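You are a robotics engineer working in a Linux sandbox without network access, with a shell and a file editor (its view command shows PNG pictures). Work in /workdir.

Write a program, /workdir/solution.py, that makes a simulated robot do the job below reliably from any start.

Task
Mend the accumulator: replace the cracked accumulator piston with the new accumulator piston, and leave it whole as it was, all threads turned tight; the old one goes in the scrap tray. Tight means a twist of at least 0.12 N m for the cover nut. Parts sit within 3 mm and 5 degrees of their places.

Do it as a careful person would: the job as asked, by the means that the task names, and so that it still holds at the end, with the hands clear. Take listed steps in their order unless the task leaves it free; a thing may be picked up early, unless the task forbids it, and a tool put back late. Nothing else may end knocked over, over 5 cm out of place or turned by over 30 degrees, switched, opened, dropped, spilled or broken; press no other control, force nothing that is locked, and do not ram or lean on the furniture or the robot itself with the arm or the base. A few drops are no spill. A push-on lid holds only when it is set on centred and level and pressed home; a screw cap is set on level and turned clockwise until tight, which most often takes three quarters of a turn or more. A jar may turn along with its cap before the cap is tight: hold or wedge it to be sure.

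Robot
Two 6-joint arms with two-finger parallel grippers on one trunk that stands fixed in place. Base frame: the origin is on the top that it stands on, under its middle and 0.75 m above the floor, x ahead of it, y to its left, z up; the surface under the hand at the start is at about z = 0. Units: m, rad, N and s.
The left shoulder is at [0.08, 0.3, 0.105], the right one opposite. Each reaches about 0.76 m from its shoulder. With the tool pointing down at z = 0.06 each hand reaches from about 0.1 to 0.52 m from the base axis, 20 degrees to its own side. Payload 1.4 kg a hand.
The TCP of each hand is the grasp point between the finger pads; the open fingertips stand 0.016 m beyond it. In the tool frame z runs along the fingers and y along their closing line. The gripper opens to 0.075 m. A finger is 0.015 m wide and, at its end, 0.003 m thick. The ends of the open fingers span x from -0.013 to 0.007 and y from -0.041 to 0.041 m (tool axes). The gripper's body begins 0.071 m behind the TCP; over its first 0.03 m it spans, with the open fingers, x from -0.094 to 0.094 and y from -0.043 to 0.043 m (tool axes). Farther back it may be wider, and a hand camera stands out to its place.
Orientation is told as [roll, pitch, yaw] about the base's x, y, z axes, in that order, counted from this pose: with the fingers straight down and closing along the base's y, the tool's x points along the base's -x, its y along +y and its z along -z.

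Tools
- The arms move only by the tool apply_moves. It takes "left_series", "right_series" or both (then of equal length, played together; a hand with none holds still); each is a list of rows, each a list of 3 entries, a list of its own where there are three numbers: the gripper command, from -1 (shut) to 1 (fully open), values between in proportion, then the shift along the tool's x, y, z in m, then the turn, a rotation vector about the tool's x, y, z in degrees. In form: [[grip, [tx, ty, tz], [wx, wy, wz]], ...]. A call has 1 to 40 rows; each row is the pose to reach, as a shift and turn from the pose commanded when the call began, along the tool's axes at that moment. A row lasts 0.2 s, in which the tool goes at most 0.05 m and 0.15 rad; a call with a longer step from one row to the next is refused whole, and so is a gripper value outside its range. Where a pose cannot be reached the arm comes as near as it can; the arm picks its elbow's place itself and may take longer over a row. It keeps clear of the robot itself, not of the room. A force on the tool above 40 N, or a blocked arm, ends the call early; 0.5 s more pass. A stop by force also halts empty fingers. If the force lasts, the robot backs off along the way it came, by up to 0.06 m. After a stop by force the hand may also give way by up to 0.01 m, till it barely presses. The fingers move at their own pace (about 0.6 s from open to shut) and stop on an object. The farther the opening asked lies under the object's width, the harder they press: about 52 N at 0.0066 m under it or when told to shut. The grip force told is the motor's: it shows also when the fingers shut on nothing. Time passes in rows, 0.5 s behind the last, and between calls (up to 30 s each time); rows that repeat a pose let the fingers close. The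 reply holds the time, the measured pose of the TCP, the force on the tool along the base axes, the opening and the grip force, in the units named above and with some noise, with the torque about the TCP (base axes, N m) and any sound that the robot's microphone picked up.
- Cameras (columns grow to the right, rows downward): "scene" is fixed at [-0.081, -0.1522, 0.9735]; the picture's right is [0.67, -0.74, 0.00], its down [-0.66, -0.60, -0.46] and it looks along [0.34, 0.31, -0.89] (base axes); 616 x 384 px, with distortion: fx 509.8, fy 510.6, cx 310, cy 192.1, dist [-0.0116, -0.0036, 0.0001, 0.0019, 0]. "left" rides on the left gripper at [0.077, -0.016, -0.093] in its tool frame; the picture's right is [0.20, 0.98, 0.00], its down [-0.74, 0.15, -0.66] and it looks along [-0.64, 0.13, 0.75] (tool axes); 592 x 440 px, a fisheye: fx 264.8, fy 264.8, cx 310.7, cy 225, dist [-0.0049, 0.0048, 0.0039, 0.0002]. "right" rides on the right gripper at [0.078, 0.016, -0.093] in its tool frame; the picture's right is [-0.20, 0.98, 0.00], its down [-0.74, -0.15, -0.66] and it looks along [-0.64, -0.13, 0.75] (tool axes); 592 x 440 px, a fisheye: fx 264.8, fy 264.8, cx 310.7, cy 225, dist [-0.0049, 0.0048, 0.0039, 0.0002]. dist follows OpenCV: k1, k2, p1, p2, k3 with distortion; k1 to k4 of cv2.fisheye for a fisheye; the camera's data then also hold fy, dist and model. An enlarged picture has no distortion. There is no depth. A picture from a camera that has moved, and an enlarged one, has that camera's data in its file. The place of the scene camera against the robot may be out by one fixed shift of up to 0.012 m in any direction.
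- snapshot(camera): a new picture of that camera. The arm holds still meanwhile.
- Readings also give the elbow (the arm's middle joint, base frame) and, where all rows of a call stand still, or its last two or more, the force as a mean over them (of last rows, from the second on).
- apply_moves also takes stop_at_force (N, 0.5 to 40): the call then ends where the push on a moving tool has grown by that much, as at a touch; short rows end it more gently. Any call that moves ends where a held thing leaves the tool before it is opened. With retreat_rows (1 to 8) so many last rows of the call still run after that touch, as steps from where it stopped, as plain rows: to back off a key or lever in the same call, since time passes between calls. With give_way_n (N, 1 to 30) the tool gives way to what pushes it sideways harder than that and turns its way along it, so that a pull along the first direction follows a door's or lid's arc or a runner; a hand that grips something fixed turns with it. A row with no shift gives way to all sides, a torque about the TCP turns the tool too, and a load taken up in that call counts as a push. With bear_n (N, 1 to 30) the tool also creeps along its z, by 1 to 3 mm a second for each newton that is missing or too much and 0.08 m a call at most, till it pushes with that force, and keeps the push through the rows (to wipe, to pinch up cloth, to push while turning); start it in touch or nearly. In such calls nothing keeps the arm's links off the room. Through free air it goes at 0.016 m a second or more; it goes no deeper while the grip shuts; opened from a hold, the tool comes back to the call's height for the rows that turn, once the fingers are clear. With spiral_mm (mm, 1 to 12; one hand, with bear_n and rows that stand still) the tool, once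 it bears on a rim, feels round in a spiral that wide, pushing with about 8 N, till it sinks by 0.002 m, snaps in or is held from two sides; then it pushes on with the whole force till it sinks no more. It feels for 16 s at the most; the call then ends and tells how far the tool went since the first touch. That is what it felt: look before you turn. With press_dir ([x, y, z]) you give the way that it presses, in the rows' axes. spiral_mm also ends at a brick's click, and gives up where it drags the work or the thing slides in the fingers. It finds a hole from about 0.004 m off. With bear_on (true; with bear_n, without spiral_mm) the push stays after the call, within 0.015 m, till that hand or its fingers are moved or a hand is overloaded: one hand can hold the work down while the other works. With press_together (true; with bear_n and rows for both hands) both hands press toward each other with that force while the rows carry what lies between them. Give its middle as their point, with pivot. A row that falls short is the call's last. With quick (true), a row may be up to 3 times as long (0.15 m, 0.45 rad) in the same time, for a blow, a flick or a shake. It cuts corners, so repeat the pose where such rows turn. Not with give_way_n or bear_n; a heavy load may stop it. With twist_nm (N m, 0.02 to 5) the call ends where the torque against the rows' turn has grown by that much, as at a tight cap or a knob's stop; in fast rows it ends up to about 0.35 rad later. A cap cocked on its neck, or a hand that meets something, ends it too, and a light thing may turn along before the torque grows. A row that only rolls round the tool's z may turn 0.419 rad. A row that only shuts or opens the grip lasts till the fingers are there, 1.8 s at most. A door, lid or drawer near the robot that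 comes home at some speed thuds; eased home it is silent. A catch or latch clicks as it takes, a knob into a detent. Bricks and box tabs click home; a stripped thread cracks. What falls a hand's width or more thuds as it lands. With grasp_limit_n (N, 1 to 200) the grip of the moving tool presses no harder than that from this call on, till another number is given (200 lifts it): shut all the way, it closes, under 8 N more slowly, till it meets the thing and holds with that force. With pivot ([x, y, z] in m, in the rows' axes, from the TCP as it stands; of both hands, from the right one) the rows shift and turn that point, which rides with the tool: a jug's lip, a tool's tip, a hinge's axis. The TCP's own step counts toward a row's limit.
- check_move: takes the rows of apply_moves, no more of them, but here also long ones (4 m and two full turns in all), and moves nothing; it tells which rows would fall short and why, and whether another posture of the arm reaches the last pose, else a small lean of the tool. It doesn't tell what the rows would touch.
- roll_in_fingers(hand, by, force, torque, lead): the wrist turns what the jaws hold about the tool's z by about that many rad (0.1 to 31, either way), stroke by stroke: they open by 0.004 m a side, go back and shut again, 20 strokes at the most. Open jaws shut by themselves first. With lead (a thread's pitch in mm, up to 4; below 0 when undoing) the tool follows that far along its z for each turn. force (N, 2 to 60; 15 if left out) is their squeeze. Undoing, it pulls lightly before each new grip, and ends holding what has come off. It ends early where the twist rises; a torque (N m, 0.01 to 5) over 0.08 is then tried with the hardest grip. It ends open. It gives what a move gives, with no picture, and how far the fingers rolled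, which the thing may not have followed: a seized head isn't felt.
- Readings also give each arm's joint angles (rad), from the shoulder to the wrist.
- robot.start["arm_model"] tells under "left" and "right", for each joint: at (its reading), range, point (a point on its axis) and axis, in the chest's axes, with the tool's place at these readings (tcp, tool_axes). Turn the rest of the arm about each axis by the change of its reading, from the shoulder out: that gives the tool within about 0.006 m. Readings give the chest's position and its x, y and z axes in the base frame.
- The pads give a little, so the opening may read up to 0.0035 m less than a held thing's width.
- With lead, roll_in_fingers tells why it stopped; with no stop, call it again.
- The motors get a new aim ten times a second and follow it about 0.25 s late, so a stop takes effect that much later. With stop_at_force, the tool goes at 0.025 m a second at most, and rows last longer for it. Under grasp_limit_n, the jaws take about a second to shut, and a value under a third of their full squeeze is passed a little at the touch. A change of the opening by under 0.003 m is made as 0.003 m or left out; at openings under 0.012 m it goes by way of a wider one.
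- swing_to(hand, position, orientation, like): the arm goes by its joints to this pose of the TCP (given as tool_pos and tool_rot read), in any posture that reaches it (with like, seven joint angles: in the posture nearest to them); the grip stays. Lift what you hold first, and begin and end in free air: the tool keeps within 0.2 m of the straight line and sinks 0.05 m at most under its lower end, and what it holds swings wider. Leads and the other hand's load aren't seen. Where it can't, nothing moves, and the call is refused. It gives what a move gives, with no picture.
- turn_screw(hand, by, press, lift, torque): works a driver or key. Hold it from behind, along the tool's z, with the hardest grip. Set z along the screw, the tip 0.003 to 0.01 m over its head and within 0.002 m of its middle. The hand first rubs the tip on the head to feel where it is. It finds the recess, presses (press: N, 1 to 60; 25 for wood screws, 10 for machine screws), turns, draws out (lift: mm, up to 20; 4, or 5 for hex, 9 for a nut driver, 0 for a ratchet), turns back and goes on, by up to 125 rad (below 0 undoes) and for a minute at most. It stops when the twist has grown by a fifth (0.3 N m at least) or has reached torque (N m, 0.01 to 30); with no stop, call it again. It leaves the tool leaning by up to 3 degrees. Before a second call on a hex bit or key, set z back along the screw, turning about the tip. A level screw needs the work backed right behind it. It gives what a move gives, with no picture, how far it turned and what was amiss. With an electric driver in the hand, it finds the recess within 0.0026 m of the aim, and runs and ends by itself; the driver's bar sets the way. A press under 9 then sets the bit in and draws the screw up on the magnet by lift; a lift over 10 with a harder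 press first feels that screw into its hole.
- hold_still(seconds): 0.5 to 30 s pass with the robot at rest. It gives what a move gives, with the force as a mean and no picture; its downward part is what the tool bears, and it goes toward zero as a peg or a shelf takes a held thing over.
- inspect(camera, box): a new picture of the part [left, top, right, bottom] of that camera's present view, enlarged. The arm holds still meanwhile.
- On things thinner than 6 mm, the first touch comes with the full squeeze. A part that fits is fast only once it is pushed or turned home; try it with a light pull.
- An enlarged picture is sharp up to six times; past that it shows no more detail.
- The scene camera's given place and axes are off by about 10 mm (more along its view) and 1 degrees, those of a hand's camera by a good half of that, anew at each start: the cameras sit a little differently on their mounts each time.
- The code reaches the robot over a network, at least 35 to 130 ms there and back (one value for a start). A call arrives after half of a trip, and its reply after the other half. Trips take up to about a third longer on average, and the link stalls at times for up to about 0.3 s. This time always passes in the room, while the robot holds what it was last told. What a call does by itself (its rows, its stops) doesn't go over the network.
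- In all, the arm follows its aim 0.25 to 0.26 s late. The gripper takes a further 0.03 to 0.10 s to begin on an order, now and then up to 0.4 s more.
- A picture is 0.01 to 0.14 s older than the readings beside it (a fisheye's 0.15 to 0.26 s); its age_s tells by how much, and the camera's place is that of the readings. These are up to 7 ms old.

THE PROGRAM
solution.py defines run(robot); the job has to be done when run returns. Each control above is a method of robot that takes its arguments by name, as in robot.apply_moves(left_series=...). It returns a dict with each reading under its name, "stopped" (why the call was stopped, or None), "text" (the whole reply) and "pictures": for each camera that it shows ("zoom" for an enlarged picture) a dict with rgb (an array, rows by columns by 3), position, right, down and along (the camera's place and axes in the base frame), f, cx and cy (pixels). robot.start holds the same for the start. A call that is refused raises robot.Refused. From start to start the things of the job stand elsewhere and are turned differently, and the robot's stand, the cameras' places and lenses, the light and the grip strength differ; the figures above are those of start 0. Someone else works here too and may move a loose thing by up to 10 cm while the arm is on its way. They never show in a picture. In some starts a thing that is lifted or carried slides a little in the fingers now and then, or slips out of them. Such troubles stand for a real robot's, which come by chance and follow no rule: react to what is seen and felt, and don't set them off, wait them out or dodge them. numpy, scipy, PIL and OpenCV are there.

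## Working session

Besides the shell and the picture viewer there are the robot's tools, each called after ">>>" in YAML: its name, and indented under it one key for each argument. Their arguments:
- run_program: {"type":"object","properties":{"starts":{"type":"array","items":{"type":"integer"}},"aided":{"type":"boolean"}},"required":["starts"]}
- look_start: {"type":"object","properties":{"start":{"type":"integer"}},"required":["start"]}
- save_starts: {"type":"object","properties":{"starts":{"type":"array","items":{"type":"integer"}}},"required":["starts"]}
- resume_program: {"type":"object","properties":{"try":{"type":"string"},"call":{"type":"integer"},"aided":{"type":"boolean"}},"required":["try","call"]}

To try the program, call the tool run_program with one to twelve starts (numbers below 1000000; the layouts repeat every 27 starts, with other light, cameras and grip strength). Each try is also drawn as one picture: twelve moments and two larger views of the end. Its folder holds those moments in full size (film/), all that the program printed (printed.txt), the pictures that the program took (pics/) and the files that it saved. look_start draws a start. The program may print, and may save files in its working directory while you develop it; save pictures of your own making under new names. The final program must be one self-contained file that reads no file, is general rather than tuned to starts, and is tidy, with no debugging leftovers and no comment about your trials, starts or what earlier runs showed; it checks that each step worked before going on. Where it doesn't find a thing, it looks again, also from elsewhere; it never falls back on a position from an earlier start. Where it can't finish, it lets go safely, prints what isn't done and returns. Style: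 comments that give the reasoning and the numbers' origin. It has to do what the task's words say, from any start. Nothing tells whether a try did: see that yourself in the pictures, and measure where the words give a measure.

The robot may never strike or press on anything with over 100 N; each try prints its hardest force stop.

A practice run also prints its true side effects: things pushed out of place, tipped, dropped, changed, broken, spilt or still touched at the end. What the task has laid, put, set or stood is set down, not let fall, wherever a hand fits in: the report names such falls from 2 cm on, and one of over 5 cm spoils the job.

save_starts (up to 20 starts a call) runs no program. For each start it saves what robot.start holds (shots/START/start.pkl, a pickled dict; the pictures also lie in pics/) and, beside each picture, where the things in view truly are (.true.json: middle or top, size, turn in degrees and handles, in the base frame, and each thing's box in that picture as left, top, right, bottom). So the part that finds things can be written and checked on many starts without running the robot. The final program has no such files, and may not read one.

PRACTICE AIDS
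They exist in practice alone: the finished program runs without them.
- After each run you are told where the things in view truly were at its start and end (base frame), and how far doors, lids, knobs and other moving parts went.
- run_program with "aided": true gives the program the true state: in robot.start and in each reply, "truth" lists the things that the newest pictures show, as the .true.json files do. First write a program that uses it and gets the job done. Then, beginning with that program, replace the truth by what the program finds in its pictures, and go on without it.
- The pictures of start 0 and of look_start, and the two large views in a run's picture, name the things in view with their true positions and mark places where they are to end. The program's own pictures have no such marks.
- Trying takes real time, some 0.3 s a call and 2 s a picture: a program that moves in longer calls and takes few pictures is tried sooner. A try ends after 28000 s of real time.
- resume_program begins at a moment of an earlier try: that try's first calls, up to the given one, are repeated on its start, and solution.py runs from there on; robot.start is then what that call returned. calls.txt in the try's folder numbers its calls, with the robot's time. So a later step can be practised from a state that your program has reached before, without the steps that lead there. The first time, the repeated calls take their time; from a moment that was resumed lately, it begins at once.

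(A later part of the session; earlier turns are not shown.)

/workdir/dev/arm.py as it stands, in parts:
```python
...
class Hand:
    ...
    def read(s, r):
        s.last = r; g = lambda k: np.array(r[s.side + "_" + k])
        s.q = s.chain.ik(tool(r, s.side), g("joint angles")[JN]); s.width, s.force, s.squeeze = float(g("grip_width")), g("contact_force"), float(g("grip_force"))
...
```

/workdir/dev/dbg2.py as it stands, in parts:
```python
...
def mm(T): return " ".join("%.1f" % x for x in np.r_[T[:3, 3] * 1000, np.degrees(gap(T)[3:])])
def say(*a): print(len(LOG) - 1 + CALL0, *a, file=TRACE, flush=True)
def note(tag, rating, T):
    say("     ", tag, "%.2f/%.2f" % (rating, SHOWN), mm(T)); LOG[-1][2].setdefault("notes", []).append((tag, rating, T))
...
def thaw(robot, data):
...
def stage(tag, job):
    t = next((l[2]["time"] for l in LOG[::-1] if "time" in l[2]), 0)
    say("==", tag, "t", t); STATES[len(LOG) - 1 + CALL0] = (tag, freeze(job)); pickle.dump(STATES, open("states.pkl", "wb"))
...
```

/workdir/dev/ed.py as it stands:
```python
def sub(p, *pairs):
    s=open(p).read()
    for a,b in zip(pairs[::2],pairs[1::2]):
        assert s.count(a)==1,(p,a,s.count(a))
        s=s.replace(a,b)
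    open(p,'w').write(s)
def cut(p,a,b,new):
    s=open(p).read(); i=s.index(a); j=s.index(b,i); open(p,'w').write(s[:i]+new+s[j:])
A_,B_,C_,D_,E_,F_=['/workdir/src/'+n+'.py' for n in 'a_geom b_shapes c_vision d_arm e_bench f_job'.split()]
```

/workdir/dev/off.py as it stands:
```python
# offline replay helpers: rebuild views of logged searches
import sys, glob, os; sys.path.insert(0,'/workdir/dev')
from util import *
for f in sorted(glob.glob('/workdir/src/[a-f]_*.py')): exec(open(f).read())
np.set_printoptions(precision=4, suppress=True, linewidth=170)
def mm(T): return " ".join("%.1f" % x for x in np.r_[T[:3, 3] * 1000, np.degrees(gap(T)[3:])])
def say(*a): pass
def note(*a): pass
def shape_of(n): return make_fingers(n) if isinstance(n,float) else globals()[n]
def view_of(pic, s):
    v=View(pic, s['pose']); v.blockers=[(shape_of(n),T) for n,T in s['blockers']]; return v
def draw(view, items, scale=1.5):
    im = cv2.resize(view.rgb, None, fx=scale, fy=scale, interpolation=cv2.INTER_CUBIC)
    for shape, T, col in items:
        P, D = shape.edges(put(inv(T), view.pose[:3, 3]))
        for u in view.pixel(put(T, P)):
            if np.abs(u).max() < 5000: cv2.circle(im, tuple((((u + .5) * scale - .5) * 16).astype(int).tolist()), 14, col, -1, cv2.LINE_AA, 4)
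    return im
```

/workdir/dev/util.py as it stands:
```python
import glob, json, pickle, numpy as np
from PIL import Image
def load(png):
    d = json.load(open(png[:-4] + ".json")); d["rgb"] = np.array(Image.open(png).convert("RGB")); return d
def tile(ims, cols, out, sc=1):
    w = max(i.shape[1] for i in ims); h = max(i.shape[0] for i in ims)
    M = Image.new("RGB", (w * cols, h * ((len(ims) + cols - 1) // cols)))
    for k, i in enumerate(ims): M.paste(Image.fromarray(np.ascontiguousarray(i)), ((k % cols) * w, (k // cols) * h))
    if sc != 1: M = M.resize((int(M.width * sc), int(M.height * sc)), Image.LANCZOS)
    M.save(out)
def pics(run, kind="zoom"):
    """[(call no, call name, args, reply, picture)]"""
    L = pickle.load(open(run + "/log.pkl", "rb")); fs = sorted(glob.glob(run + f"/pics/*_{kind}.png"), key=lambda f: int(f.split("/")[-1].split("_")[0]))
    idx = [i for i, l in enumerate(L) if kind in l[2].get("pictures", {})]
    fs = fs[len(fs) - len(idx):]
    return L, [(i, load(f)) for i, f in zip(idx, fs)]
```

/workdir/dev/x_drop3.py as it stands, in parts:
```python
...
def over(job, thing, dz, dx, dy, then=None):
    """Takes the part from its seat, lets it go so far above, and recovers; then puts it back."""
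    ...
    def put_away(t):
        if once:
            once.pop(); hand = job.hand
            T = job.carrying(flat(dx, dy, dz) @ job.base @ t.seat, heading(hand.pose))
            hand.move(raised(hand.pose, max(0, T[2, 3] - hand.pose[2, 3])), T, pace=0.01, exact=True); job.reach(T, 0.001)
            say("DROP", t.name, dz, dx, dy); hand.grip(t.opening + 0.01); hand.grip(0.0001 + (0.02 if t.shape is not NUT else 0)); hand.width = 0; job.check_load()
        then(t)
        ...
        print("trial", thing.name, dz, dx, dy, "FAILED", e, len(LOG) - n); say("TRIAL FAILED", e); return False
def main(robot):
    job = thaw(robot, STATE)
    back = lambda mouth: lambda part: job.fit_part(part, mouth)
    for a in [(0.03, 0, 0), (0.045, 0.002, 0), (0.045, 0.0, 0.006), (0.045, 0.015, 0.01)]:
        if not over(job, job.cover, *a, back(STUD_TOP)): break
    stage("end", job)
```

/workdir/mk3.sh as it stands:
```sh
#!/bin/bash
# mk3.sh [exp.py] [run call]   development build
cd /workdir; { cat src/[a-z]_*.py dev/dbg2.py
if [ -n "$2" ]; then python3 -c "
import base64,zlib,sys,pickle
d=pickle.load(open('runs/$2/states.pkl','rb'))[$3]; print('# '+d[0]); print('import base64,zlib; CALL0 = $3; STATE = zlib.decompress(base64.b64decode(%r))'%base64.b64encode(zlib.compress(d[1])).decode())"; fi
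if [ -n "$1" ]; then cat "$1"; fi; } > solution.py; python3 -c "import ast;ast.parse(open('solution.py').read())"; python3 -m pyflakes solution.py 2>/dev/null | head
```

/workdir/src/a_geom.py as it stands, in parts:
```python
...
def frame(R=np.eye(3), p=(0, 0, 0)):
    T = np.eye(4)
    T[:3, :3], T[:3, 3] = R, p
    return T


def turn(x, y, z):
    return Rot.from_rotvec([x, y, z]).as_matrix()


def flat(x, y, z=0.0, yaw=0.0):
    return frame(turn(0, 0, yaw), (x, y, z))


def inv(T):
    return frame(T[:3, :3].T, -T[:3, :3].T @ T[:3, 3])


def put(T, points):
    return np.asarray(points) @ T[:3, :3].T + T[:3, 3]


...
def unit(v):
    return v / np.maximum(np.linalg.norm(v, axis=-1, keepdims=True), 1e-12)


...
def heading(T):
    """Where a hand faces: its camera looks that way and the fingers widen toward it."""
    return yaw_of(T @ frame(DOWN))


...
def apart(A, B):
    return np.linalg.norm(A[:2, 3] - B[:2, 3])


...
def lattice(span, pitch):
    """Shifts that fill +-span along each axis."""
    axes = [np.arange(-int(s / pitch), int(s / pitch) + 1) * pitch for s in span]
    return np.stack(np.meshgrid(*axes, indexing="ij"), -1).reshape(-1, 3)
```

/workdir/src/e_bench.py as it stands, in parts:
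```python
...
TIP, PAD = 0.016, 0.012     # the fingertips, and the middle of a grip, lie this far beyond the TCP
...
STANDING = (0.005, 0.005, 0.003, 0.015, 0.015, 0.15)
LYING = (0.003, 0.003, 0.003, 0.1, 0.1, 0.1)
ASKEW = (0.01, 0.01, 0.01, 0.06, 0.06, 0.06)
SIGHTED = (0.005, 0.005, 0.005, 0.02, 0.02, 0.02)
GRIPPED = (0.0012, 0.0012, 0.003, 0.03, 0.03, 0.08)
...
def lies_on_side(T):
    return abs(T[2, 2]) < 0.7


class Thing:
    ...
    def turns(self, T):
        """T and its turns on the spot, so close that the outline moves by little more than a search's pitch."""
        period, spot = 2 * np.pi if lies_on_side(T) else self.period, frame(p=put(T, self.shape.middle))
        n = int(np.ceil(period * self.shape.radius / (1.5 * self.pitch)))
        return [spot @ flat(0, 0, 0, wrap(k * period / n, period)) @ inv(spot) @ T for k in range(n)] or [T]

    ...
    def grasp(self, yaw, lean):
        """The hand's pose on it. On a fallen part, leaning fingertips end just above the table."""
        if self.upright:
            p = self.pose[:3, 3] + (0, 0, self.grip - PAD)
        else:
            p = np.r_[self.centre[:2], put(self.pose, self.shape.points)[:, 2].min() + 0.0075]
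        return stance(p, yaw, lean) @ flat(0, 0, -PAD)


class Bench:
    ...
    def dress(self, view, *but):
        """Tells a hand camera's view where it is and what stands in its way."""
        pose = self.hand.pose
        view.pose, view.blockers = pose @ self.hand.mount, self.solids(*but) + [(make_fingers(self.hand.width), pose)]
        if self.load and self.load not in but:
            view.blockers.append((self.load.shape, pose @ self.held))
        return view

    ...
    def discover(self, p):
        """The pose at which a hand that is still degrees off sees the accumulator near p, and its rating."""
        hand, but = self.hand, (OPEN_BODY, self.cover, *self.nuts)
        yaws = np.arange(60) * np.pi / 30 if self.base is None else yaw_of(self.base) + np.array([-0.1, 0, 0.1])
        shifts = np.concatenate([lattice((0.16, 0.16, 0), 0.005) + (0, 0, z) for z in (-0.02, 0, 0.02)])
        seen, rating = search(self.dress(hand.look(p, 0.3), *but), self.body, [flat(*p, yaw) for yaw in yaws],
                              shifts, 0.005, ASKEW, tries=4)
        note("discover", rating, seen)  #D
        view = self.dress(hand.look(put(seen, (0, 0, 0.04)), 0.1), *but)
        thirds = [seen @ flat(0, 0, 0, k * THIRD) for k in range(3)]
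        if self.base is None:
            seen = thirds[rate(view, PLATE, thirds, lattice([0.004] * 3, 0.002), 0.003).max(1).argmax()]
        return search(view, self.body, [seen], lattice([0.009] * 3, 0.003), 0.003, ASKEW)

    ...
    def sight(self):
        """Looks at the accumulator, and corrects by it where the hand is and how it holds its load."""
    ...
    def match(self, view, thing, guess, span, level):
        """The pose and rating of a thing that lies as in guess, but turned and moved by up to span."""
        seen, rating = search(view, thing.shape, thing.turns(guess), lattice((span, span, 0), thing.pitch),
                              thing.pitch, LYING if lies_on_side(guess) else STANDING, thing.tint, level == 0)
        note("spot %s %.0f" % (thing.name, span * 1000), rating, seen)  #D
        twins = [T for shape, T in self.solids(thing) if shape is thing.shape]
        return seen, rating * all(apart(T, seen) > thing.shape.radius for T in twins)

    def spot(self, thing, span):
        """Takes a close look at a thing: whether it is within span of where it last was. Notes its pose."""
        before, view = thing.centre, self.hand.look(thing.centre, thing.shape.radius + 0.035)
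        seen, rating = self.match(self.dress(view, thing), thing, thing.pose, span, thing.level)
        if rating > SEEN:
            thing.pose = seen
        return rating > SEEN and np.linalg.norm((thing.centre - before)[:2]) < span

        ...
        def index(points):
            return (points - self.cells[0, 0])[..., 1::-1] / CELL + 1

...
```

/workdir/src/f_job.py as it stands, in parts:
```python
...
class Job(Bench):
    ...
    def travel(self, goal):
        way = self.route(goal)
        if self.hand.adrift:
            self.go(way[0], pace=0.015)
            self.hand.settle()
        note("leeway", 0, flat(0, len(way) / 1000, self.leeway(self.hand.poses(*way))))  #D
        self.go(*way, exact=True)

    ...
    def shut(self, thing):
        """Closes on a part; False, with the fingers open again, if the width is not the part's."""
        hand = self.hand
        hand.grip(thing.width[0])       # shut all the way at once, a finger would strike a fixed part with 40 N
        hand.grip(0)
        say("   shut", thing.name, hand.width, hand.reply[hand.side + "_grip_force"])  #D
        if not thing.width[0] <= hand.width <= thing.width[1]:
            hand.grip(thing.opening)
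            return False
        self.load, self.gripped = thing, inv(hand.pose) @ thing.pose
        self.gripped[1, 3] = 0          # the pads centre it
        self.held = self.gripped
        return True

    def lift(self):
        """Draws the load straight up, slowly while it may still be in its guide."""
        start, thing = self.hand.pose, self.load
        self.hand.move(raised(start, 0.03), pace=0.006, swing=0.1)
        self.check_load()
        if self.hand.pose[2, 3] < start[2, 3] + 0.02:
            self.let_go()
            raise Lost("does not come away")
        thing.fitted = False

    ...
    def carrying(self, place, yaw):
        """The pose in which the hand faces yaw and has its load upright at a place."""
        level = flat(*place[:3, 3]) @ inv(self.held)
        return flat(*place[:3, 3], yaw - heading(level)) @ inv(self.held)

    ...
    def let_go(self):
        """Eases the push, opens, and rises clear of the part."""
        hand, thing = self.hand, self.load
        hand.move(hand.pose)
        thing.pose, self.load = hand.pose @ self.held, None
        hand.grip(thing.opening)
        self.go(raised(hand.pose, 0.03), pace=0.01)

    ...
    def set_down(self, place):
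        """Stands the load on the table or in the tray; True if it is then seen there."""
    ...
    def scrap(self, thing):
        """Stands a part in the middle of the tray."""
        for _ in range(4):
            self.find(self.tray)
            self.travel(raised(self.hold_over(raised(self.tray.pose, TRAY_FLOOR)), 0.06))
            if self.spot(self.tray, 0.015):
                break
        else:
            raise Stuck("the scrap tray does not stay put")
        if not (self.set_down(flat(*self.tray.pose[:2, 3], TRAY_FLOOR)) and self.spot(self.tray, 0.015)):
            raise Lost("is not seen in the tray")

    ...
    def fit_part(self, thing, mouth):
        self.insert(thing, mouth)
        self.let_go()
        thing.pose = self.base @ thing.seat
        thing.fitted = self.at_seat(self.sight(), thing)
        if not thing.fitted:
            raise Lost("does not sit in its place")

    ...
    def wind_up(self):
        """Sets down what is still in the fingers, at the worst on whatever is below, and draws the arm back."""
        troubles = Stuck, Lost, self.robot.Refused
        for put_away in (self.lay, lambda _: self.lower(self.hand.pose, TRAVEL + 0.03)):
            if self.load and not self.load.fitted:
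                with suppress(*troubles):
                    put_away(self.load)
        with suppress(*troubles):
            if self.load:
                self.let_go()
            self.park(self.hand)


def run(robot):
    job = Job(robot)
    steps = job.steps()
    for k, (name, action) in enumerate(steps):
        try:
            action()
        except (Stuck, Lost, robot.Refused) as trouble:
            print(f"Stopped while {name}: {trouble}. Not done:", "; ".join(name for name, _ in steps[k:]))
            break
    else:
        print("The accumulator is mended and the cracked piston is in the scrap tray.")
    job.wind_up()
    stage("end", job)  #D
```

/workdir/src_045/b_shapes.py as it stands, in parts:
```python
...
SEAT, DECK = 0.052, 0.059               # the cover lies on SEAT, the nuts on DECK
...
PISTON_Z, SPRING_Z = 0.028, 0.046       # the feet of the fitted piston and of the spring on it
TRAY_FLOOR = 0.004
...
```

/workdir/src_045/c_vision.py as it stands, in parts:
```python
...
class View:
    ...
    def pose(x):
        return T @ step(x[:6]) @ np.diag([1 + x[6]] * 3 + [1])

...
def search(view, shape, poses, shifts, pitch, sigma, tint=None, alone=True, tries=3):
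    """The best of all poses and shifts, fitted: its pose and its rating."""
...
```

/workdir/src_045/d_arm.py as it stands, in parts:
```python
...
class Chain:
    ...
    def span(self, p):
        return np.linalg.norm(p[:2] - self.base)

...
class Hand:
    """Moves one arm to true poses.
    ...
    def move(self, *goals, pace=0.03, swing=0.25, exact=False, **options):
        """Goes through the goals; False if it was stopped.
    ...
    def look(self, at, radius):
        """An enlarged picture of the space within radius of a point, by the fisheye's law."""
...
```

```bash
cd /workdir && python3 - <<'E'
exec(open('/workdir/dev/ed.py').read())
sub(E_,
"LYING = (0.003, 0.003, 0.003, 0.1, 0.1, 0.1)\n",
"LYING = (0.003, 0.003, 0.003, 0.1, 0.1, 0.1)\nTILTED = (0.005, 0.005, 0.005, 0.1, 0.1, 0.15)\n",
"""        seen, rating = search(view, thing.shape, thing.turns(guess), lattice((span, span, 0), thing.pitch),
                              thing.pitch, LYING if lies_on_side(guess) else STANDING, thing.tint, level == 0)
""",
"""        sigma = LYING if lies_on_side(guess) else TILTED if level > TRAY_FLOOR else STANDING
        seen, rating = search(view, thing.shape, thing.turns(guess), lattice((span, span, 0), thing.pitch),
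                              thing.pitch, sigma, thing.tint, level == 0)
""",
'''        """The pose and rating of a thing that lies as in guess, but turned and moved by up to span."""
''',
'''        """The pose and rating of a thing that lies as in guess, but turned and moved by up to span.

        What has fallen onto the accumulator need not lie level.
        """
''',
"p = self.pose[:3, 3] + (0, 0, self.grip - PAD)", "p = put(self.pose, (0, 0, self.grip - PAD))",
"""        seen, rating = search(self.dress(hand.look(p, 0.3), *but), self.body, [flat(*p, yaw) for yaw in yaws],
                              shifts, 0.005, ASKEW, tries=4)
        note("discover", rating, seen)  #D
""",
"""        seen, _ = search(self.dress(hand.look(p, 0.3), *but), self.body, [flat(*p, yaw) for yaw in yaws],
                         shifts, 0.005, ASKEW, tries=4)
        note("discover", _, seen)  #D
""")
sub(F_,
"""        if self.hand.pose[2, 3] < start[2, 3] + 0.02:
            self.let_go()
""",
"""        # The arm may sag by 1 cm under its new load; a part that is held back lets the readings rise by 4 mm.
        if self.hand.pose[2, 3] < start[2, 3] + 0.01:
            self.hand.move(start, pace=0.006, swing=0.1)
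            self.let_go()
""",
"""        if not (self.set_down(flat(*self.tray.pose[:2, 3], TRAY_FLOOR)) and self.spot(self.tray, 0.015)):
            raise Lost""",
"""        seen = self.set_down(flat(*self.tray.pose[:2, 3], TRAY_FLOOR)) and self.spot(self.tray, 0.015)
        if not seen or apart(thing.pose, self.tray.pose) > 0.025:
            raise Lost""",
"""        troubles = Stuck, Lost, self.robot.Refused
""", "",
"""                with suppress(*troubles):
                    put_away""", """                with suppress(Exception):
                    put_away""",
"""        with suppress(*troubles):
            if self.load:""", """        with suppress(Exception):
            if self.load:""",
"""        except (Stuck, Lost, robot.Refused) as trouble:
""",
"""        except Exception as trouble:        # whatever it is, the hand still has to let go safely
            say(traceback.format_exc())  #D
""")
E
grep -n "robot" src/*.py | grep -v "self.robot\.\(apply\|swing\|check\|inspect\)" | head -20
./mk3.sh dev/x_drop3.py 037_start38 388
```

```text
src/d_arm.py:25:    """An arm's kinematics, from the robot's own model of it."""
src/d_arm.py:87:    def __init__(self, robot, side):
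src/d_arm.py:88:        self.robot, self.side, self.chain = robot, side, Chain(robot.start, side)
src/d_arm.py:90:        self._read(robot.start)
src/d_arm.py:93:        self.lens, self.casts = robot.start["pictures"][side], []
src/d_arm.py:94:        self.mount = inv(read_tool(robot.start, side)) @ camera_pose(self.lens)
src/d_arm.py:185:        """Whether the way through the goals is in reach and clear of the robot itself."""
src/e_bench.py:81:    def __init__(self, robot):
src/e_bench.py:82:        self.robot, self.hands = robot, [Hand(robot, "left"), Hand(robot, "right")]
src/f_job.py:603:def run(robot):
src/f_job.py:604:    job = Job(robot)
```

```bash
cd /workdir && python3 - <<'E'
exec(open('/workdir/dev/ed.py').read())
sub(E_, 'self.robot, self.hands = robot, [Hand(robot, "left"), Hand(robot, "right")]', 'self.hands = [Hand(robot, "left"), Hand(robot, "right")]')
sub('/workdir/dev/x_drop3.py', "[(0.03, 0, 0), (0.045, 0.002, 0), (0.045, 0.0, 0.006), (0.045, 0.015, 0.01)]", "[(0.045, 0.0, 0.006), (0.045, 0.015, 0.01), (0.045, -0.008, -0.004), (0.045, -0.02, 0.02)]")
E
grep -n "job.robot\|self.robot" dev/dbg2.py src/e_bench.py src/f_job.py; ./mk3.sh dev/x_drop3.py 037_start38 388; grep "==" runs/037_start38/trace.txt
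```

```text
56 == take cover nut t 149.5
155 == put cover nut t 319.4
168 == take cover nut t 337.4
269 == put cover nut t 510.6
282 == take cover nut t 527.4
374 == put cover nut t 682.3
388 == take cover t 700.4
398 == put cover t 714.5
411 == take spring t 731.4
423 == put spring t 750.5
438 == take cracked piston t 769.5
449 == put cracked piston t 785.3
465 == take new piston t 804.5
479 == put new piston t 826.1
501 == take spring t 858.8
514 == put spring t 876.8
534 == take cover t 905.6
547 == put cover t 925.5
565 == take cover nut t 952.9
580 == put cover nut t 976.4
685 == take cover nut t 1163.3
709 == put cover nut t 1200.6
811 == take cover nut t 1381.0
827 == put cover nut t 1404.7
929 == end t 1592.1
```

>>> resume_program:
  try: "037_start38"
  call: 388
  aided: true

```text
start 38: the program ran to its end; ended at 1005 s after 199 calls; force stops 0; side effects: none; picture: runs/047_start38/film.png
truly, at the start (base frame, m): new accumulator piston middle [0.108, 0.1, 0.022], turned -155.0 degrees; accumulator cover middle [0.248, 0.08, 0.067], turned -90.0 degrees; cover nut middle [0.288, 0.08, 0.065], turned -90.0 degrees; cover nut middle [0.208, 0.126, 0.065], turned -90.0 degrees; cover nut middle [0.209, 0.034, 0.065], turned -90.0 degrees; scrap tray top [0.179, -0.069, 0.004], turned 64.0 degrees; pump cover middle [0.31, -0.35, 0.012], turned -90.0 degrees; outer rotor middle [0.2, -0.375, 0.006], turned -90.0 degrees; leaflet middle [0.488, 0.11, 0.133], turned -80.0 degrees; leaflet middle [0.564, -0.52, 0.133], turned -90.0 degrees; pump dowel middle [0.355, -0.555, 0.017], turned -90.0 degrees; pump body middle [0.235, -0.52, 0.018], turned -90.0 degrees; pump dowel middle [0.355, -0.595, 0.017], turned -90.0 degrees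; inner rotor middle [0.365, 0.6, 0.028], turned -92.0 degrees; scrap tray middle [0.179, -0.069, 0.014], turned 64.0 degrees; pump screw middle [0.355, -0.635, 0.014], turned -90.0 degrees
truly, at the end (base frame, m): 
The cover slipped from the fingers.
trial cover 0.045 0.0 0.006 OK 63
The cover slipped from the fingers.
trial cover 0.045 0.015 0.01 FAILED the cover cannot be picked up 136
```

```bash
cd /workdir && grep -v leeway runs/047_start38/trace.txt | cut -c1-130 | sed -n 1,130p
```

```text
388 == take cover t 700.4
392          true accumulator cover [248, 80, 67] -90.0 0
392          true cover nut [256, 284, 6] 25.0 0
392          true cover nut [326, -45, 6] -144.0 0
392          true cover nut [426, 399, 6] 45.0 0
392          true new accumulator piston [108, 100, 22] -155.0 0
392          true scrap tray [179, -69, 14] 64.0 0
392       sight 0.75/0.95 -1.3 0.6 -0.6 0.4 0.1 0.1
392       seat cover 0.76/1.00 0.0 -0.1 -0.0 -0.1 0.0 -0.0
396       sight 0.71/0.85 -0.3 0.1 -0.2 0.1 -0.0 -0.0
401    shut cover 0.0372 50.2
402 == put cover t 721.3
406 DROP cover 0.045 0.0 0.006
408 == lost cover t 731.1
411          true accumulator cover [254, 90, 89] -87.0 8
411          true cracked accumulator piston [235, 80, 50] -90.0 0
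411       sight 0.54/0.48 0.9 0.3 0.2 -0.0 -0.1 0.0
411       seat cover 0.06/1.00 0.1 -0.2 1.7 0.1 0.0 -0.0
411 == take cover t 735.1
415       spot cover 20 0.21/0.52 212.4 109.8 -0.4 -0.1 0.1 4.6
415       spot cover 120 0.24/0.66 213.9 127.0 -0.9 -0.1 -0.1 1.4
418       spot cover 60 0.29/0.56 208.3 112.4 5.2 -0.9 7.3 8.3
418       spot cover 60 0.65/0.91 227.8 89.5 70.9 -3.2 1.2 2.9
418       spot cover 60 0.77/0.90 227.5 89.4 73.8 -6.6 4.1 3.2
418       spot cover 60 0.77/0.90 227.4 89.5 74.1 -6.6 4.1 3.2
419    approach 0 lean 0.00
421       spot cover 15 0.77/0.94 227.3 89.3 73.9 -6.4 4.1 3.3
423       spot cover 5 0.72/0.85 226.7 89.3 74.1 -6.5 4.0 3.4
428    shut cover 0.0373 49.9
429 == put cover t 762.3
432          true accumulator cover [248, 76, 112] -88.0 8
432       sight 0.58/0.53 0.1 0.3 0.4 -0.1 0.0 0.0
432       held cover 0.77/0.84 0.4 0.1 25.1 0.1 0.0 -55.9
436          true accumulator cover [248, 82, 91] -90.0 1
436       sight 0.56/0.47 -1.2 -0.8 -0.2 0.1 0.1 -0.0
436       held cover 0.79/0.84 0.4 0.0 25.1 0.1 0.1 -55.9
436    off [0.3 2.1 0. ]
440          true accumulator cover [249, 80, 91] -90.0 1
440       sight 0.57/0.50 0.4 -0.1 -0.1 -0.1 0.0 -0.1
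440       held cover 0.80/0.84 0.4 0.0 25.0 0.1 0.1 -55.9
440    off [ 0.   0.8 -0. ]
444          true accumulator cover [248, 80, 91] -90.0 0
444       sight 0.58/0.50 -0.3 0.5 -0.0 0.1 0.1 0.1
444       held cover 0.79/0.84 0.4 0.0 25.1 0.1 0.1 -55.9
444    off [-0.3 -0.2 -0.9]
445    entered to 4.3 [0.0, -0.1, 1.1]
447       sight 0.49/0.46 -0.5 -0.3 0.3 -0.2 0.0 -0.1
447       held cover 0.70/0.64 0.4 -0.0 25.1 0.3 -0.0 -55.8
447    above its seat 0.1 [1.1, -0.2, 4.1]
451       sight 0.49/0.52 0.1 1.8 1.0 0.1 0.3 0.2
451       seat cover 0.80/1.00 -0.2 -0.0 -0.8 -0.1 -0.0 -0.0
451 TRIAL OK
451 == take cover t 793.3
454       sight 0.75/0.93 0.8 -1.6 -1.6 -0.3 -0.7 -0.2
454       seat cover 0.76/1.00 -0.0 -0.1 0.0 -0.0 0.1 -0.0
457       sight 0.69/0.85 -0.4 -0.5 -0.1 -0.1 -0.0 -0.0
460    shut cover 0.0373 50.2
461 == put cover t 807.5
465 DROP cover 0.045 0.015 0.01
467 == lost cover t 817.6
470          true accumulator cover [289, 188, 15] 38.0 180
470          true cracked accumulator piston [235, 79, 50] -90.0 0
470          true narrow spring [235, 78, 61] -85.0 0
470       sight 0.66/0.64 0.8 0.5 -0.2 0.2 0.4 0.1
470       seat cover 0.27/1.00 -0.3 0.0 -2.2 0.1 -0.1 0.0
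470 == take cover t 821.2
474       spot cover 20 0.17/0.52 243.8 106.9 -0.4 0.2 -0.2 -2.7
474       spot cover 120 0.39/1.00 272.4 204.7 4.2 -0.3 0.2 -52.7
477       spot cover 60 0.23/0.47 196.7 49.9 3.0 4.3 10.3 -20.8
477       spot cover 60 0.61/0.82 222.0 82.8 47.3 2.1 0.7 0.3
477       spot cover 60 0.41/0.94 215.1 83.9 54.3 -3.4 1.7 0.7
477       spot cover 60 0.41/0.99 209.3 90.7 65.5 0.9 2.1 -2.2
480       spot cover 120 0.47/1.00 271.9 198.5 3.4 -0.2 -0.0 -53.4
481    approach 0 lean 0.00
483       spot cover 15 0.46/1.00 275.0 201.3 12.0 -0.4 -0.0 -49.5
485       spot cover 5 0.37/0.97 273.2 200.9 12.5 -0.1 -0.0 -50.2
488       spot cover 20 0.42/1.00 269.4 196.2 2.5 -0.1 -0.2 -54.2
488       spot cover 120 0.42/1.00 269.4 196.2 2.5 -0.1 -0.2 -54.2
491       spot cover 60 0.21/0.69 268.1 122.9 5.3 3.3 0.2 -85.6
491       spot cover 60 0.48/0.75 217.4 78.9 47.3 10.0 -5.3 7.3
491       spot cover 60 0.58/0.86 221.5 83.0 49.5 5.5 1.1 0.7
491       spot cover 60 0.37/0.99 211.9 101.3 69.3 -6.5 -3.2 -112.2
494       spot cover 120 0.45/1.00 272.4 199.2 1.8 0.0 -0.1 -53.3
495    approach 0 lean 0.00
497       spot cover 15 0.43/1.00 275.2 201.2 11.4 -0.6 -0.2 -49.6
500       spot cover 20 0.42/1.00 270.4 197.0 1.8 -0.0 -0.2 -53.7
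500       spot cover 120 0.42/1.00 270.4 197.0 1.8 -0.0 -0.2 -53.7
503       spot cover 60 0.21/0.63 238.5 129.6 3.6 2.7 -2.7 -46.4
503       spot cover 60 0.62/0.65 222.3 82.4 47.0 2.3 0.7 0.4
503       spot cover 60 0.48/0.68 219.1 78.2 45.9 11.6 7.2 -111.6
503       spot cover 60 0.41/0.99 209.1 90.9 63.1 6.1 -0.9 -3.4
506       spot cover 120 0.47/1.00 271.6 198.9 3.0 -0.0 -0.2 -53.6
507    approach 0 lean 0.00
509       spot cover 15 0.43/1.00 274.5 201.7 11.4 -0.4 -0.3 -49.5
512       spot cover 20 0.43/1.00 270.3 197.2 2.0 -0.3 -0.1 -53.8
512       spot cover 120 0.43/1.00 270.3 197.2 2.0 -0.3 -0.1 -53.8
515       spot cover 60 0.26/0.46 199.6 38.8 3.8 -0.8 1.4 -20.0
515       spot cover 60 0.45/0.70 217.9 81.0 45.4 1.4 -8.3 4.7
515       spot cover 60 0.61/0.82 222.0 82.4 47.2 2.1 0.9 0.4
515       spot cover 60 0.37/0.99 209.0 90.6 65.6 1.7 1.7 -2.4
518       spot cover 120 0.46/1.00 272.3 199.4 2.3 0.0 -0.1 -53.4
519    approach 0 lean 0.00
521       spot cover 15 0.40/1.00 276.0 201.5 9.6 -0.7 -0.4 -49.4
524       spot cover 20 0.41/1.00 270.9 197.5 0.8 -0.1 -0.1 -53.6
524       spot cover 120 0.41/1.00 270.9 197.5 0.8 -0.1 -0.1 -53.6
527       spot cover 60 0.22/0.80 276.1 131.0 4.2 -6.2 -2.7 -109.7
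527       spot cover 60 0.56/0.58 222.3 82.4 46.5 1.8 0.7 0.2
527       spot cover 60 0.46/0.84 217.7 84.4 56.0 11.3 8.8 -113.1
527       spot cover 60 0.39/0.99 208.1 94.8 69.9 1.8 7.2 -7.9
530       spot cover 120 0.45/1.00 272.2 199.5 2.0 0.0 0.0 -53.7
531    approach -0 lean 0.00
534       spot cover 15 0.32/0.95 268.8 196.2 2.9 0.0 0.4 -52.5
537       spot cover 20 0.42/1.00 270.4 196.4 0.8 -0.1 -0.3 -53.7
537       spot cover 120 0.42/1.00 270.4 196.4 0.8 -0.1 -0.3 -53.7
540       spot cover 60 0.23/0.49 194.3 61.9 7.9 -1.7 -0.3 -24.3
540       spot cover 60 0.47/0.64 218.6 81.3 44.6 1.2 -8.6 4.7
540       spot cover 60 0.42/0.79 216.3 78.2 48.2 9.7 1.9 -110.5
540       spot cover 60 0.36/1.00 211.2 99.2 67.5 0.1 0.6 -109.8
543       spot cover 120 0.46/1.00 272.7 199.3 1.7 -0.1 -0.3 -53.5
544    approach 0 lean 0.00
546       spot cover 15 0.35/1.00 280.4 203.0 3.9 -0.3 -0.5 -47.9
549       spot cover 20 0.41/1.00 269.9 196.3 1.2 -0.3 -0.3 -54.2
549       spot cover 120 0.41/1.00 269.9 196.3 1.2 -0.3 -0.3 -54.2
552       spot cover 60 0.23/0.45 195.5 61.5 6.9 -2.1 -1.5 -23.8
552       spot cover 60 0.64/0.75 222.2 82.9 49.1 5.6 2.3 0.6
552       spot cover 60 0.51/0.74 218.3 78.9 47.2 10.8 6.6 -111.8
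552       spot cover 60 0.37/1.00 213.4 99.3 66.4 -2.0 0.6 -112.2
555       spot cover 120 0.47/1.00 271.7 199.0 2.5 -0.2 -0.2 -53.8
556    approach -0 lean 0.00
558       spot cover 15 0.44/1.00 274.8 201.3 11.4 -0.8 0.0 -49.5
```

```bash
cd /workdir && python3 - <<'E'
s=open('/workdir/dev/x_drop3.py').read()
head=s[:s.index('def main(robot)')]
open('/workdir/dev/x_drop4.py','w').write(head+'''def main(robot):
    job = thaw(robot, STATE)
    back = lambda mouth: lambda part: job.fit_part(part, mouth)
    for a in [(0.03, 0, 0), (0.05, 0.001, 0.002), (0.05, 0.0, 0.006), (0.05, -0.012, 0.01), (0.05, 0.02, -0.01)]:
        if not over(job, job.spring, *a, back(PISTON_Z + 0.044)): break
    stage("end", job)
''')
open('/workdir/dev/x_drop5.py','w').write(head+'''def main(robot):
    job = thaw(robot, STATE)
    back = lambda mouth: lambda part: job.fit_part(part, mouth)
    for a in [(0.015, 0, 0), (0.03, 0, 0), (0.065, 0.001, 0.002), (0.065, 0.0, 0.006), (0.065, -0.012, 0.01), (0.065, 0.02, -0.01)]:
        if not over(job, job.old, *a, back(SEAT)): break
    stage("end", job)
''')
E
./mk3.sh dev/x_drop4.py 037_start38 411
```

```text
(no output)
```

>>> resume_program:
  try: "037_start38"
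  call: 411
  aided: true

```text
start 38: the program ran to its end; ended at 1346 s after 348 calls; force stops 0; side effects: none; picture: runs/048_start38/film.png
truly, at the start (base frame, m): new accumulator piston middle [0.108, 0.1, 0.022], turned -155.0 degrees; accumulator cover middle [0.248, 0.08, 0.067], turned -90.0 degrees; cover nut middle [0.288, 0.08, 0.065], turned -90.0 degrees; cover nut middle [0.208, 0.126, 0.065], turned -90.0 degrees; cover nut middle [0.209, 0.034, 0.065], turned -90.0 degrees; scrap tray top [0.179, -0.069, 0.004], turned 64.0 degrees; pump cover middle [0.31, -0.35, 0.012], turned -90.0 degrees; outer rotor middle [0.2, -0.375, 0.006], turned -90.0 degrees; leaflet middle [0.488, 0.11, 0.133], turned -80.0 degrees; leaflet middle [0.564, -0.52, 0.133], turned -90.0 degrees; pump dowel middle [0.355, -0.555, 0.017], turned -90.0 degrees; pump body middle [0.235, -0.52, 0.018], turned -90.0 degrees; pump dowel middle [0.355, -0.595, 0.017], turned -90.0 degrees; inner rotor middle [0.365, 0.6, 0.028], turned -92.0 degrees; scrap tray middle [0.179, -0.069, 0.014], turned 64.0 degrees; pump screw middle [0.355, -0.635, 0.014], turned -90.0 degrees
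truly, at the end (base frame, m): new accumulator piston middle [0.108, 0.1, 0.022], turned -155.0 degrees; narrow spring middle [0.097, 0.182, 0.012], turned -110.0 degrees; accumulator cover middle [0.299, 0.412, 0.015], turned -12.0 degrees; cover nut middle [0.426, 0.399, 0.006], turned 45.0 degrees; cover nut middle [0.256, 0.284, 0.006], turned 25.0 degrees; cover nut middle [0.326, -0.045, 0.006], turned -144.0 degrees; cracked accumulator piston middle [0.235, 0.08, 0.05], turned -91.0 degrees; scrap tray top [0.179, -0.069, 0.004], turned 64.0 degrees; scrap tray middle [0.179, -0.069, 0.014], turned 64.0 degrees; inner rotor middle [0.365, 0.6, 0.028], turned -92.0 degrees; leaflet middle [0.488, 0.11, 0.133], turned -80.0 degrees
The spring slipped from the fingers.
trial spring 0.03 0 0 OK 53
The spring slipped from the fingers.
trial spring 0.05 0.001 0.002 OK 48
The spring slipped from the fingers.
trial spring 0.05 0.0 0.006 OK 117
The spring slipped from the fingers.
For the left arm, the hand cannot get at the spring.
For the right arm, the hand cannot get at the spring.
For the left arm, the hand cannot get at the spring.
For the right arm, the hand cannot get at the spring.
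For the left arm, the hand cannot get at the spring.
For the right arm, the hand cannot get at the spring.
trial spring 0.05 -0.012 0.01 FAILED the spring did not get there in seven goes 130
```

```bash
cd /workdir && ./mk3.sh dev/x_drop5.py 037_start38 438
```

```text
(no output)
```

>>> resume_program:
  try: "037_start38"
  call: 438
  aided: true

```text
start 38: the program ran to its end; ended at 1198 s after 282 calls; force stops 0; side effects: none; picture: runs/049_start38/film.png
truly, at the start (base frame, m): new accumulator piston middle [0.108, 0.1, 0.022], turned -155.0 degrees; accumulator cover middle [0.248, 0.08, 0.067], turned -90.0 degrees; cover nut middle [0.288, 0.08, 0.065], turned -90.0 degrees; cover nut middle [0.208, 0.126, 0.065], turned -90.0 degrees; cover nut middle [0.209, 0.034, 0.065], turned -90.0 degrees; scrap tray top [0.179, -0.069, 0.004], turned 64.0 degrees; pump cover middle [0.31, -0.35, 0.012], turned -90.0 degrees; outer rotor middle [0.2, -0.375, 0.006], turned -90.0 degrees; leaflet middle [0.488, 0.11, 0.133], turned -80.0 degrees; leaflet middle [0.564, -0.52, 0.133], turned -90.0 degrees; pump dowel middle [0.355, -0.555, 0.017], turned -90.0 degrees; pump body middle [0.235, -0.52, 0.018], turned -90.0 degrees; pump dowel middle [0.355, -0.595, 0.017], turned -90.0 degrees; inner rotor middle [0.365, 0.6, 0.028], turned -92.0 degrees; scrap tray middle [0.179, -0.069, 0.014], turned 64.0 degrees; pump screw middle [0.355, -0.635, 0.014], turned -90.0 degrees
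truly, at the end (base frame, m): new accumulator piston middle [0.108, 0.1, 0.022], turned -155.0 degrees; narrow spring middle [0.28, 0.217, 0.015], turned -58.0 degrees; accumulator cover middle [0.299, 0.412, 0.015], turned -12.0 degrees; cover nut middle [0.426, 0.399, 0.006], turned 45.0 degrees; cover nut middle [0.256, 0.284, 0.006], turned 25.0 degrees; cover nut middle [0.326, -0.045, 0.006], turned -144.0 degrees; outer rotor middle [0.2, -0.375, 0.006], turned -90.0 degrees; pump cover middle [0.31, -0.35, 0.012], turned -90.0 degrees; pump body middle [0.235, -0.52, 0.018], turned -90.0 degrees; inner rotor middle [0.365, 0.6, 0.028], turned -92.0 degrees; pump dowel middle [0.355, -0.555, 0.017], turned -90.0 degrees; leaflet middle [0.488, 0.11, 0.133], turned -80.0 degrees; leaflet middle [0.564, -0.52, 0.133], turned -90.0 degrees; cross screwdriver middle [0.24, -0.745, 0.015], turned -110.0 degrees; scrap tray middle [0.179, -0.069, 0.014], turned 64.0 degrees
The cracked piston slipped from the fingers.
For the left arm, the cracked piston is not to be found.
The cracked piston does not sit in its place.
For the right arm, the cracked piston is not to be found.
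For the left arm, the cracked piston is not to be found.
For the right arm, the cracked piston is not to be found.
For the left arm, the cracked piston is not to be found.
trial cracked piston 0.015 0 0 FAILED the cracked piston did not get there in seven goes 282
```

```bash
cd /workdir && grep -v leeway runs/049_start38/trace.txt | cut -c1-130 | sed -n 1,60p; grep -n "==\|true crack\|seat crack\|shut" runs/049_start38/trace.txt | head -60
```

```text
438 == take cracked piston t 769.5
442          true accumulator cover [299, 412, 15] -12.0 0
442          true cover nut [256, 284, 6] 25.0 0
442          true cover nut [326, -45, 6] -144.0 0
442          true cover nut [426, 399, 6] 45.0 0
442          true cracked accumulator piston [236, 80, 50] -90.0 0
442          true new accumulator piston [108, 100, 22] -155.0 0
442          true scrap tray [179, -69, 14] 64.0 0
442       sight 0.84/0.93 -0.0 -0.2 -0.5 -0.1 0.2 0.1
442       seat cracked piston 0.90/1.00 0.4 -0.0 0.1 0.1 0.1 -0.0
446       sight 0.81/0.87 -0.0 0.3 0.3 0.1 -0.1 -0.0
449    shut cracked piston 0.0149 45.7
450 == put cracked piston t 787.8
454 DROP cracked piston 0.015 0 0
456 == lost cracked piston t 799.1
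459          true cracked accumulator piston [237, 76, 66] -88.0 23
459       sight 0.77/0.82 -0.6 0.4 0.1 0.0 0.2 -0.1
459       seat cracked piston 0.32/1.00 -0.3 -0.5 -0.9 0.2 -0.1 0.0
459 == take cracked piston t 802.7
463          true narrow spring [280, 217, 15] -58.0 0
463       spot cracked piston 20 0.11/0.19 204.6 79.0 -0.2 -0.0 -0.0 0.8
463       spot cracked piston 120 0.20/0.93 291.0 -16.0 -0.3 0.0 0.2 0.7
466       spot cracked piston 60 0.16/0.60 187.6 66.9 4.1 -3.5 -5.9 0.6
466       spot cracked piston 60 0.59/0.89 219.6 87.0 48.1 5.3 1.9 0.8
466       spot cracked piston 60 0.57/0.94 219.1 87.5 49.1 5.9 2.2 0.8
466       spot cracked piston 60 0.57/1.00 219.4 86.9 59.7 9.2 3.6 0.7
469       spot cracked piston 120 0.15/1.00 230.9 272.1 -1.0 0.0 -0.1 0.8
472       spot cracked piston 120 0.18/0.72 237.8 128.2 -0.7 -0.2 -0.2 0.8
475       spot cracked piston 120 0.24/0.76 256.8 41.2 -0.4 0.2 0.1 0.8
478       spot cracked piston 120 0.19/0.72 239.3 36.0 -0.2 0.2 0.1 0.8
481       spot cracked piston 120 0.12/0.60 269.6 214.2 0.8 0.1 -0.1 0.8
484       spot cracked piston 120 0.24/1.00 236.5 287.7 0.1 0.0 0.2 0.7
487       spot cracked piston 120 0.08/0.31 373.6 291.4 -1.6 -0.0 -0.1 0.8
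490       spot cracked piston 120 0.10/0.82 285.4 393.6 -1.5 -0.2 0.0 0.8
493       spot cracked piston 120 0.20/1.00 387.7 393.8 -0.5 -0.0 -0.0 0.8
503 calibrate 0.99 5.7 -3.7 -2.2 -0.5 0.2 0.4
507       discover 0.40/0.97 237.4 -545.2 -31.5 0.2 -1.6 2.8
511       discover 0.36/0.90 519.2 -363.1 3.3 -0.9 1.7 4.5
515       discover 0.35/0.36 455.0 -67.2 13.6 -4.8 -2.9 3.2
519       discover 0.34/0.01 470.7 -45.6 0.0 0.0 0.0 6.0
523       discover 0.47/0.51 232.8 94.5 11.3 1.7 -0.8 2.6
527       discover 0.61/0.89 229.8 102.9 15.8 2.8 -1.2 2.0
528    offsets [ 0.012  0.005  0.013  0.035 -0.008  0.044] 222.7 82.3 0.0 0.0 0.0 0.3 misfit [ 0.2 -0.  -0.   0.1  0.2  0.3]
546 leaflet 0.36 386.8 90.0 0.0 0.0 0.0 9.2
546 leaflet 0.26 455.0 -520.0 0.0 0.0 0.0 0.0
546 leaflet 0.13 325.0 -680.0 0.0 0.0 0.0 0.0
546 leaflet 0.02 755.1 461.7 0.0 0.0 0.0 -63.0
546 == take cracked piston t 921.7
550       spot cracked piston 20 0.15/0.18 232.6 61.2 -1.1 0.0 -0.0 0.8
550       spot cracked piston 120 0.21/0.66 250.8 193.5 0.9 -0.0 0.0 0.8
553       spot cracked piston 60 0.20/0.73 180.1 108.8 3.2 -0.3 0.4 0.8
553       spot cracked piston 60 0.76/0.93 215.8 86.1 48.8 15.7 10.3 1.0
553       spot cracked piston 60 0.48/1.00 209.9 76.7 62.7 0.8 -4.0 0.8
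553       spot cracked piston 60 0.44/1.00 216.3 73.7 64.9 -3.6 -1.6 0.8
554    approach -0 lean 0.00
556       spot cracked piston 15 0.85/0.88 216.2 88.1 46.4 20.6 10.9 0.7
558       spot cracked piston 5 0.83/0.77 215.8 88.1 45.7 20.4 11.0 0.7
563    shut cracked piston 0.0149 50.8
564 == put cracked piston t 953.8
567          true cracked accumulator piston [231, 77, 110] -24.0 17
1:438 == take cracked piston t 769.5
7:442          true cracked accumulator piston [236, 80, 50] -90.0 0
11:442       seat cracked piston 0.90/1.00 0.4 -0.0 0.1 0.1 0.1 -0.0
13:449    shut cracked piston 0.0149 45.7
14:450 == put cracked piston t 787.8
16:456 == lost cracked piston t 799.1
18:459          true cracked accumulator piston [237, 76, 66] -88.0 23
20:459       seat cracked piston 0.32/1.00 -0.3 -0.5 -0.9 0.2 -0.1 0.0
21:459 == take cracked piston t 802.7
74:546 == take cracked piston t 921.7
87:563    shut cracked piston 0.0149 50.8
88:564 == put cracked piston t 953.8
90:567          true cracked accumulator piston [231, 77, 110] -24.0 17
93:571          true cracked accumulator piston [231, 77, 80] -24.0 18
97:574          true cracked accumulator piston [232, 77, 93] -24.0 17
101:577          true cracked accumulator piston [231, 76, 80] -24.0 18
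106:580          true cracked accumulator piston [231, 78, 67] -24.0 18
110:584          true cracked accumulator piston [231, 78, 66] -24.0 19
112:584       seat cracked piston 0.29/1.00 -0.4 0.1 1.2 -0.1 -0.2 -0.0
113:584 == lost cracked piston t 983.0
114:584 == take cracked piston t 983.0
141:619 == take cracked piston t 1037.0
168:653 == take cracked piston t 1090.5
195:687 == take cracked piston t 1147.1
223:720 == end t 1197.4
```

```bash
cd /workdir && cat > dev/t_perch2.py <<'E'
exec(open('/workdir/dev/off.py').read())
import collections
for run in sys.argv[1:]:
    L,P=pics(run); P=dict(P); n=0
    for i in sorted(P):
        rows=[]
        for s in L[i][2].get('searches',[]):
            if s['tint'] and not s['alone'] and s['poses'][0][2,3]>0.045 and s['shifts'] is not None and np.ptp(s['shifts'][:,0])>0.08:
                v=view_of(P[i],s); v.cast=L[i][2]['cast']; shape=shape_of(s['shape']); tint=globals()[s['tint']]
                sig=LYING if lies_on_side(s['poses'][0]) else TILTED
                T,r=search(v,shape,s['poses'],s['shifts'],s['pitch'],sig,tint,False); out=["%.2f"%r]
                for k in range(3):
                    T,r=search(v,shape,[T],lattice((0.006,0.006,0.003),s['pitch']),s['pitch'],sig,tint,False,2); out.append("%.2f"%r)
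                rows.append((r,s['shape'],' '.join(out),mm(T)))
        if rows:
            key={'COVER':'accumulator cover','NUT':'cover nut','SPRING':'narrow','PISTON':'piston'}[rows[0][1]]
            tr=[(t['name'][:7],(np.array(t['centre'])*1000).round().astype(int).tolist(),t['tilt']) for t in L[i][2].get('truth',[]) if key in t['name'] and 'centre' in t and t['centre'][2]>0.03]
            print(run[5:],i,*max(rows)[1:],tr); n+=1
            if n>=8: break
E
grep -l "spot .* 60 " runs/0[34]*/trace.txt | sed 's/.trace.txt//' | tr '\n' ' '; python3 dev/t_perch2.py runs/049_start38 runs/047_start38 runs/048_start38
```

```text
runs/038_start38 runs/046_start38 runs/047_start38 runs/048_start38 runs/049_start38 049_start38 28 PISTON 0.59 0.66 0.68 0.69 222.1 85.1 43.7 13.7 5.5 0.8 [('cracked', [237, 76, 66], 23)]
049_start38 115 PISTON 0.76 0.84 0.84 0.84 216.4 88.7 46.7 21.2 11.1 0.6 [('cracked', [237, 76, 66], 23)]
049_start38 153 PISTON 0.57 0.68 0.88 0.89 223.4 85.6 40.6 7.3 -17.1 0.1 [('cracked', [231, 78, 66], 19)]
049_start38 187 PISTON 0.55 0.90 0.90 0.91 226.7 82.5 44.4 7.2 -17.9 0.5 [('cracked', [231, 78, 66], 19)]
049_start38 221 PISTON 0.56 0.60 0.89 0.89 222.9 85.8 40.5 7.5 -17.0 -0.1 [('cracked', [231, 78, 66], 19)]
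049_start38 255 PISTON 0.56 0.91 0.91 0.91 227.1 82.0 44.1 7.2 -17.7 0.5 [('cracked', [231, 78, 66], 19)]
047_start38 30 COVER 0.77 0.77 0.77 0.77 227.3 89.4 74.2 -6.7 4.2 3.2 [('accumul', [254, 90, 89], 8)]
047_start38 89 COVER 0.61 0.61 0.62 0.60 222.1 82.9 46.9 2.9 0.2 0.4 []
047_start38 103 COVER 0.36 0.47 0.63 0.55 222.2 83.0 47.9 8.1 -0.4 0.9 []
047_start38 115 COVER 0.62 0.61 0.62 0.61 222.5 82.3 46.6 2.3 0.4 0.3 []
047_start38 127 COVER 0.61 0.60 0.61 0.61 222.1 82.3 46.7 1.7 0.9 0.3 []
047_start38 139 COVER 0.56 0.59 0.59 0.57 222.5 82.2 46.0 1.5 0.5 0.1 []
047_start38 152 COVER 0.42 0.62 0.60 0.62 222.2 82.5 46.3 1.0 0.3 0.2 []
047_start38 164 COVER 0.64 0.63 0.63 0.63 222.4 82.9 48.9 6.1 2.2 0.5 []
048_start38 125 SPRING 0.71 0.71 0.69 0.71 224.0 91.0 57.2 -49.6 71.0 56.6 [('narrow ', [241, 104, 63], 80)]
048_start38 243 SPRING 0.18 0.18 0.20 0.21 214.6 85.3 72.7 -60.1 78.7 56.4 []
```

```bash
cd /workdir && python3 - <<'E'
exec(open('/workdir/dev/ed.py').read())
sub(E_,
"""                              thing.pitch, sigma, thing.tint, level == 0)
""",
"""                              thing.pitch, sigma, thing.tint, level == 0)
        for _ in range(4 * (sigma is TILTED and rating > 0.35)):
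            seen, rating = search(view, thing.shape, [seen], lattice((0.006, 0.006, 0.003), thing.pitch),
                                  thing.pitch, sigma, thing.tint, False, 2)
""",
"What has fallen onto the accumulator need not lie level.",
"What has fallen onto the accumulator may lie 0.4 rad from level, which takes several fits to follow.")
sub(F_,
"""        self.load, self.gripped = thing, inv(hand.pose) @ thing.pose
        self.gripped[1, 3] = 0          # the pads centre it
        self.held = self.gripped
""",
"""        # The pads bring its axis into the plane midway between them.
        seen, plane = inv(hand.pose) @ thing.pose, np.array([1, 0, 1])
        squared = turn(*np.cross(seen[:3, 2], unit(seen[:3, 2] * plane))) @ seen[:3, :3]
        self.load, self.gripped = thing, frame(squared, seen[:3, 3] * plane)
        self.held = self.gripped
""")
s=open('/workdir/dev/x_drop5.py').read()
s=s.replace('''            T = job.carrying(flat(dx, dy, dz) @ job.base @ t.seat, heading(hand.pose))
''','''            job.travel(job.carrying(flat(0, 0, 0.07) @ job.base @ t.seat, heading(hand.pose))); job.sight()
            T = job.carrying(flat(dx, dy, dz) @ job.base @ t.seat, heading(hand.pose))
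''').replace("[(0.015, 0, 0), (0.03, 0, 0), (0.065, 0.001, 0.002), (0.065, 0.0, 0.006), (0.065, -0.012, 0.01), (0.065, 0.02, -0.01)]","[(0.028, 0, 0), (0.04, 0.002, 0.002), (0.065, -0.001, 0.002), (0.065, 0.0, 0.006), (0.065, -0.012, 0.01), (0.065, 0.02, -0.01)]")
s=s.replace("    back = lambda mouth","    job.things[5], job.things[6] = job.old, job.new; old = job.old; job.old = None\n    back = lambda mouth").replace("over(job, job.old,","over(job, old,")
open('/workdir/dev/x_drop5.py','w').write(s)
E
./mk3.sh dev/x_drop5.py 037_start38 438
```

```text
(no output)
```

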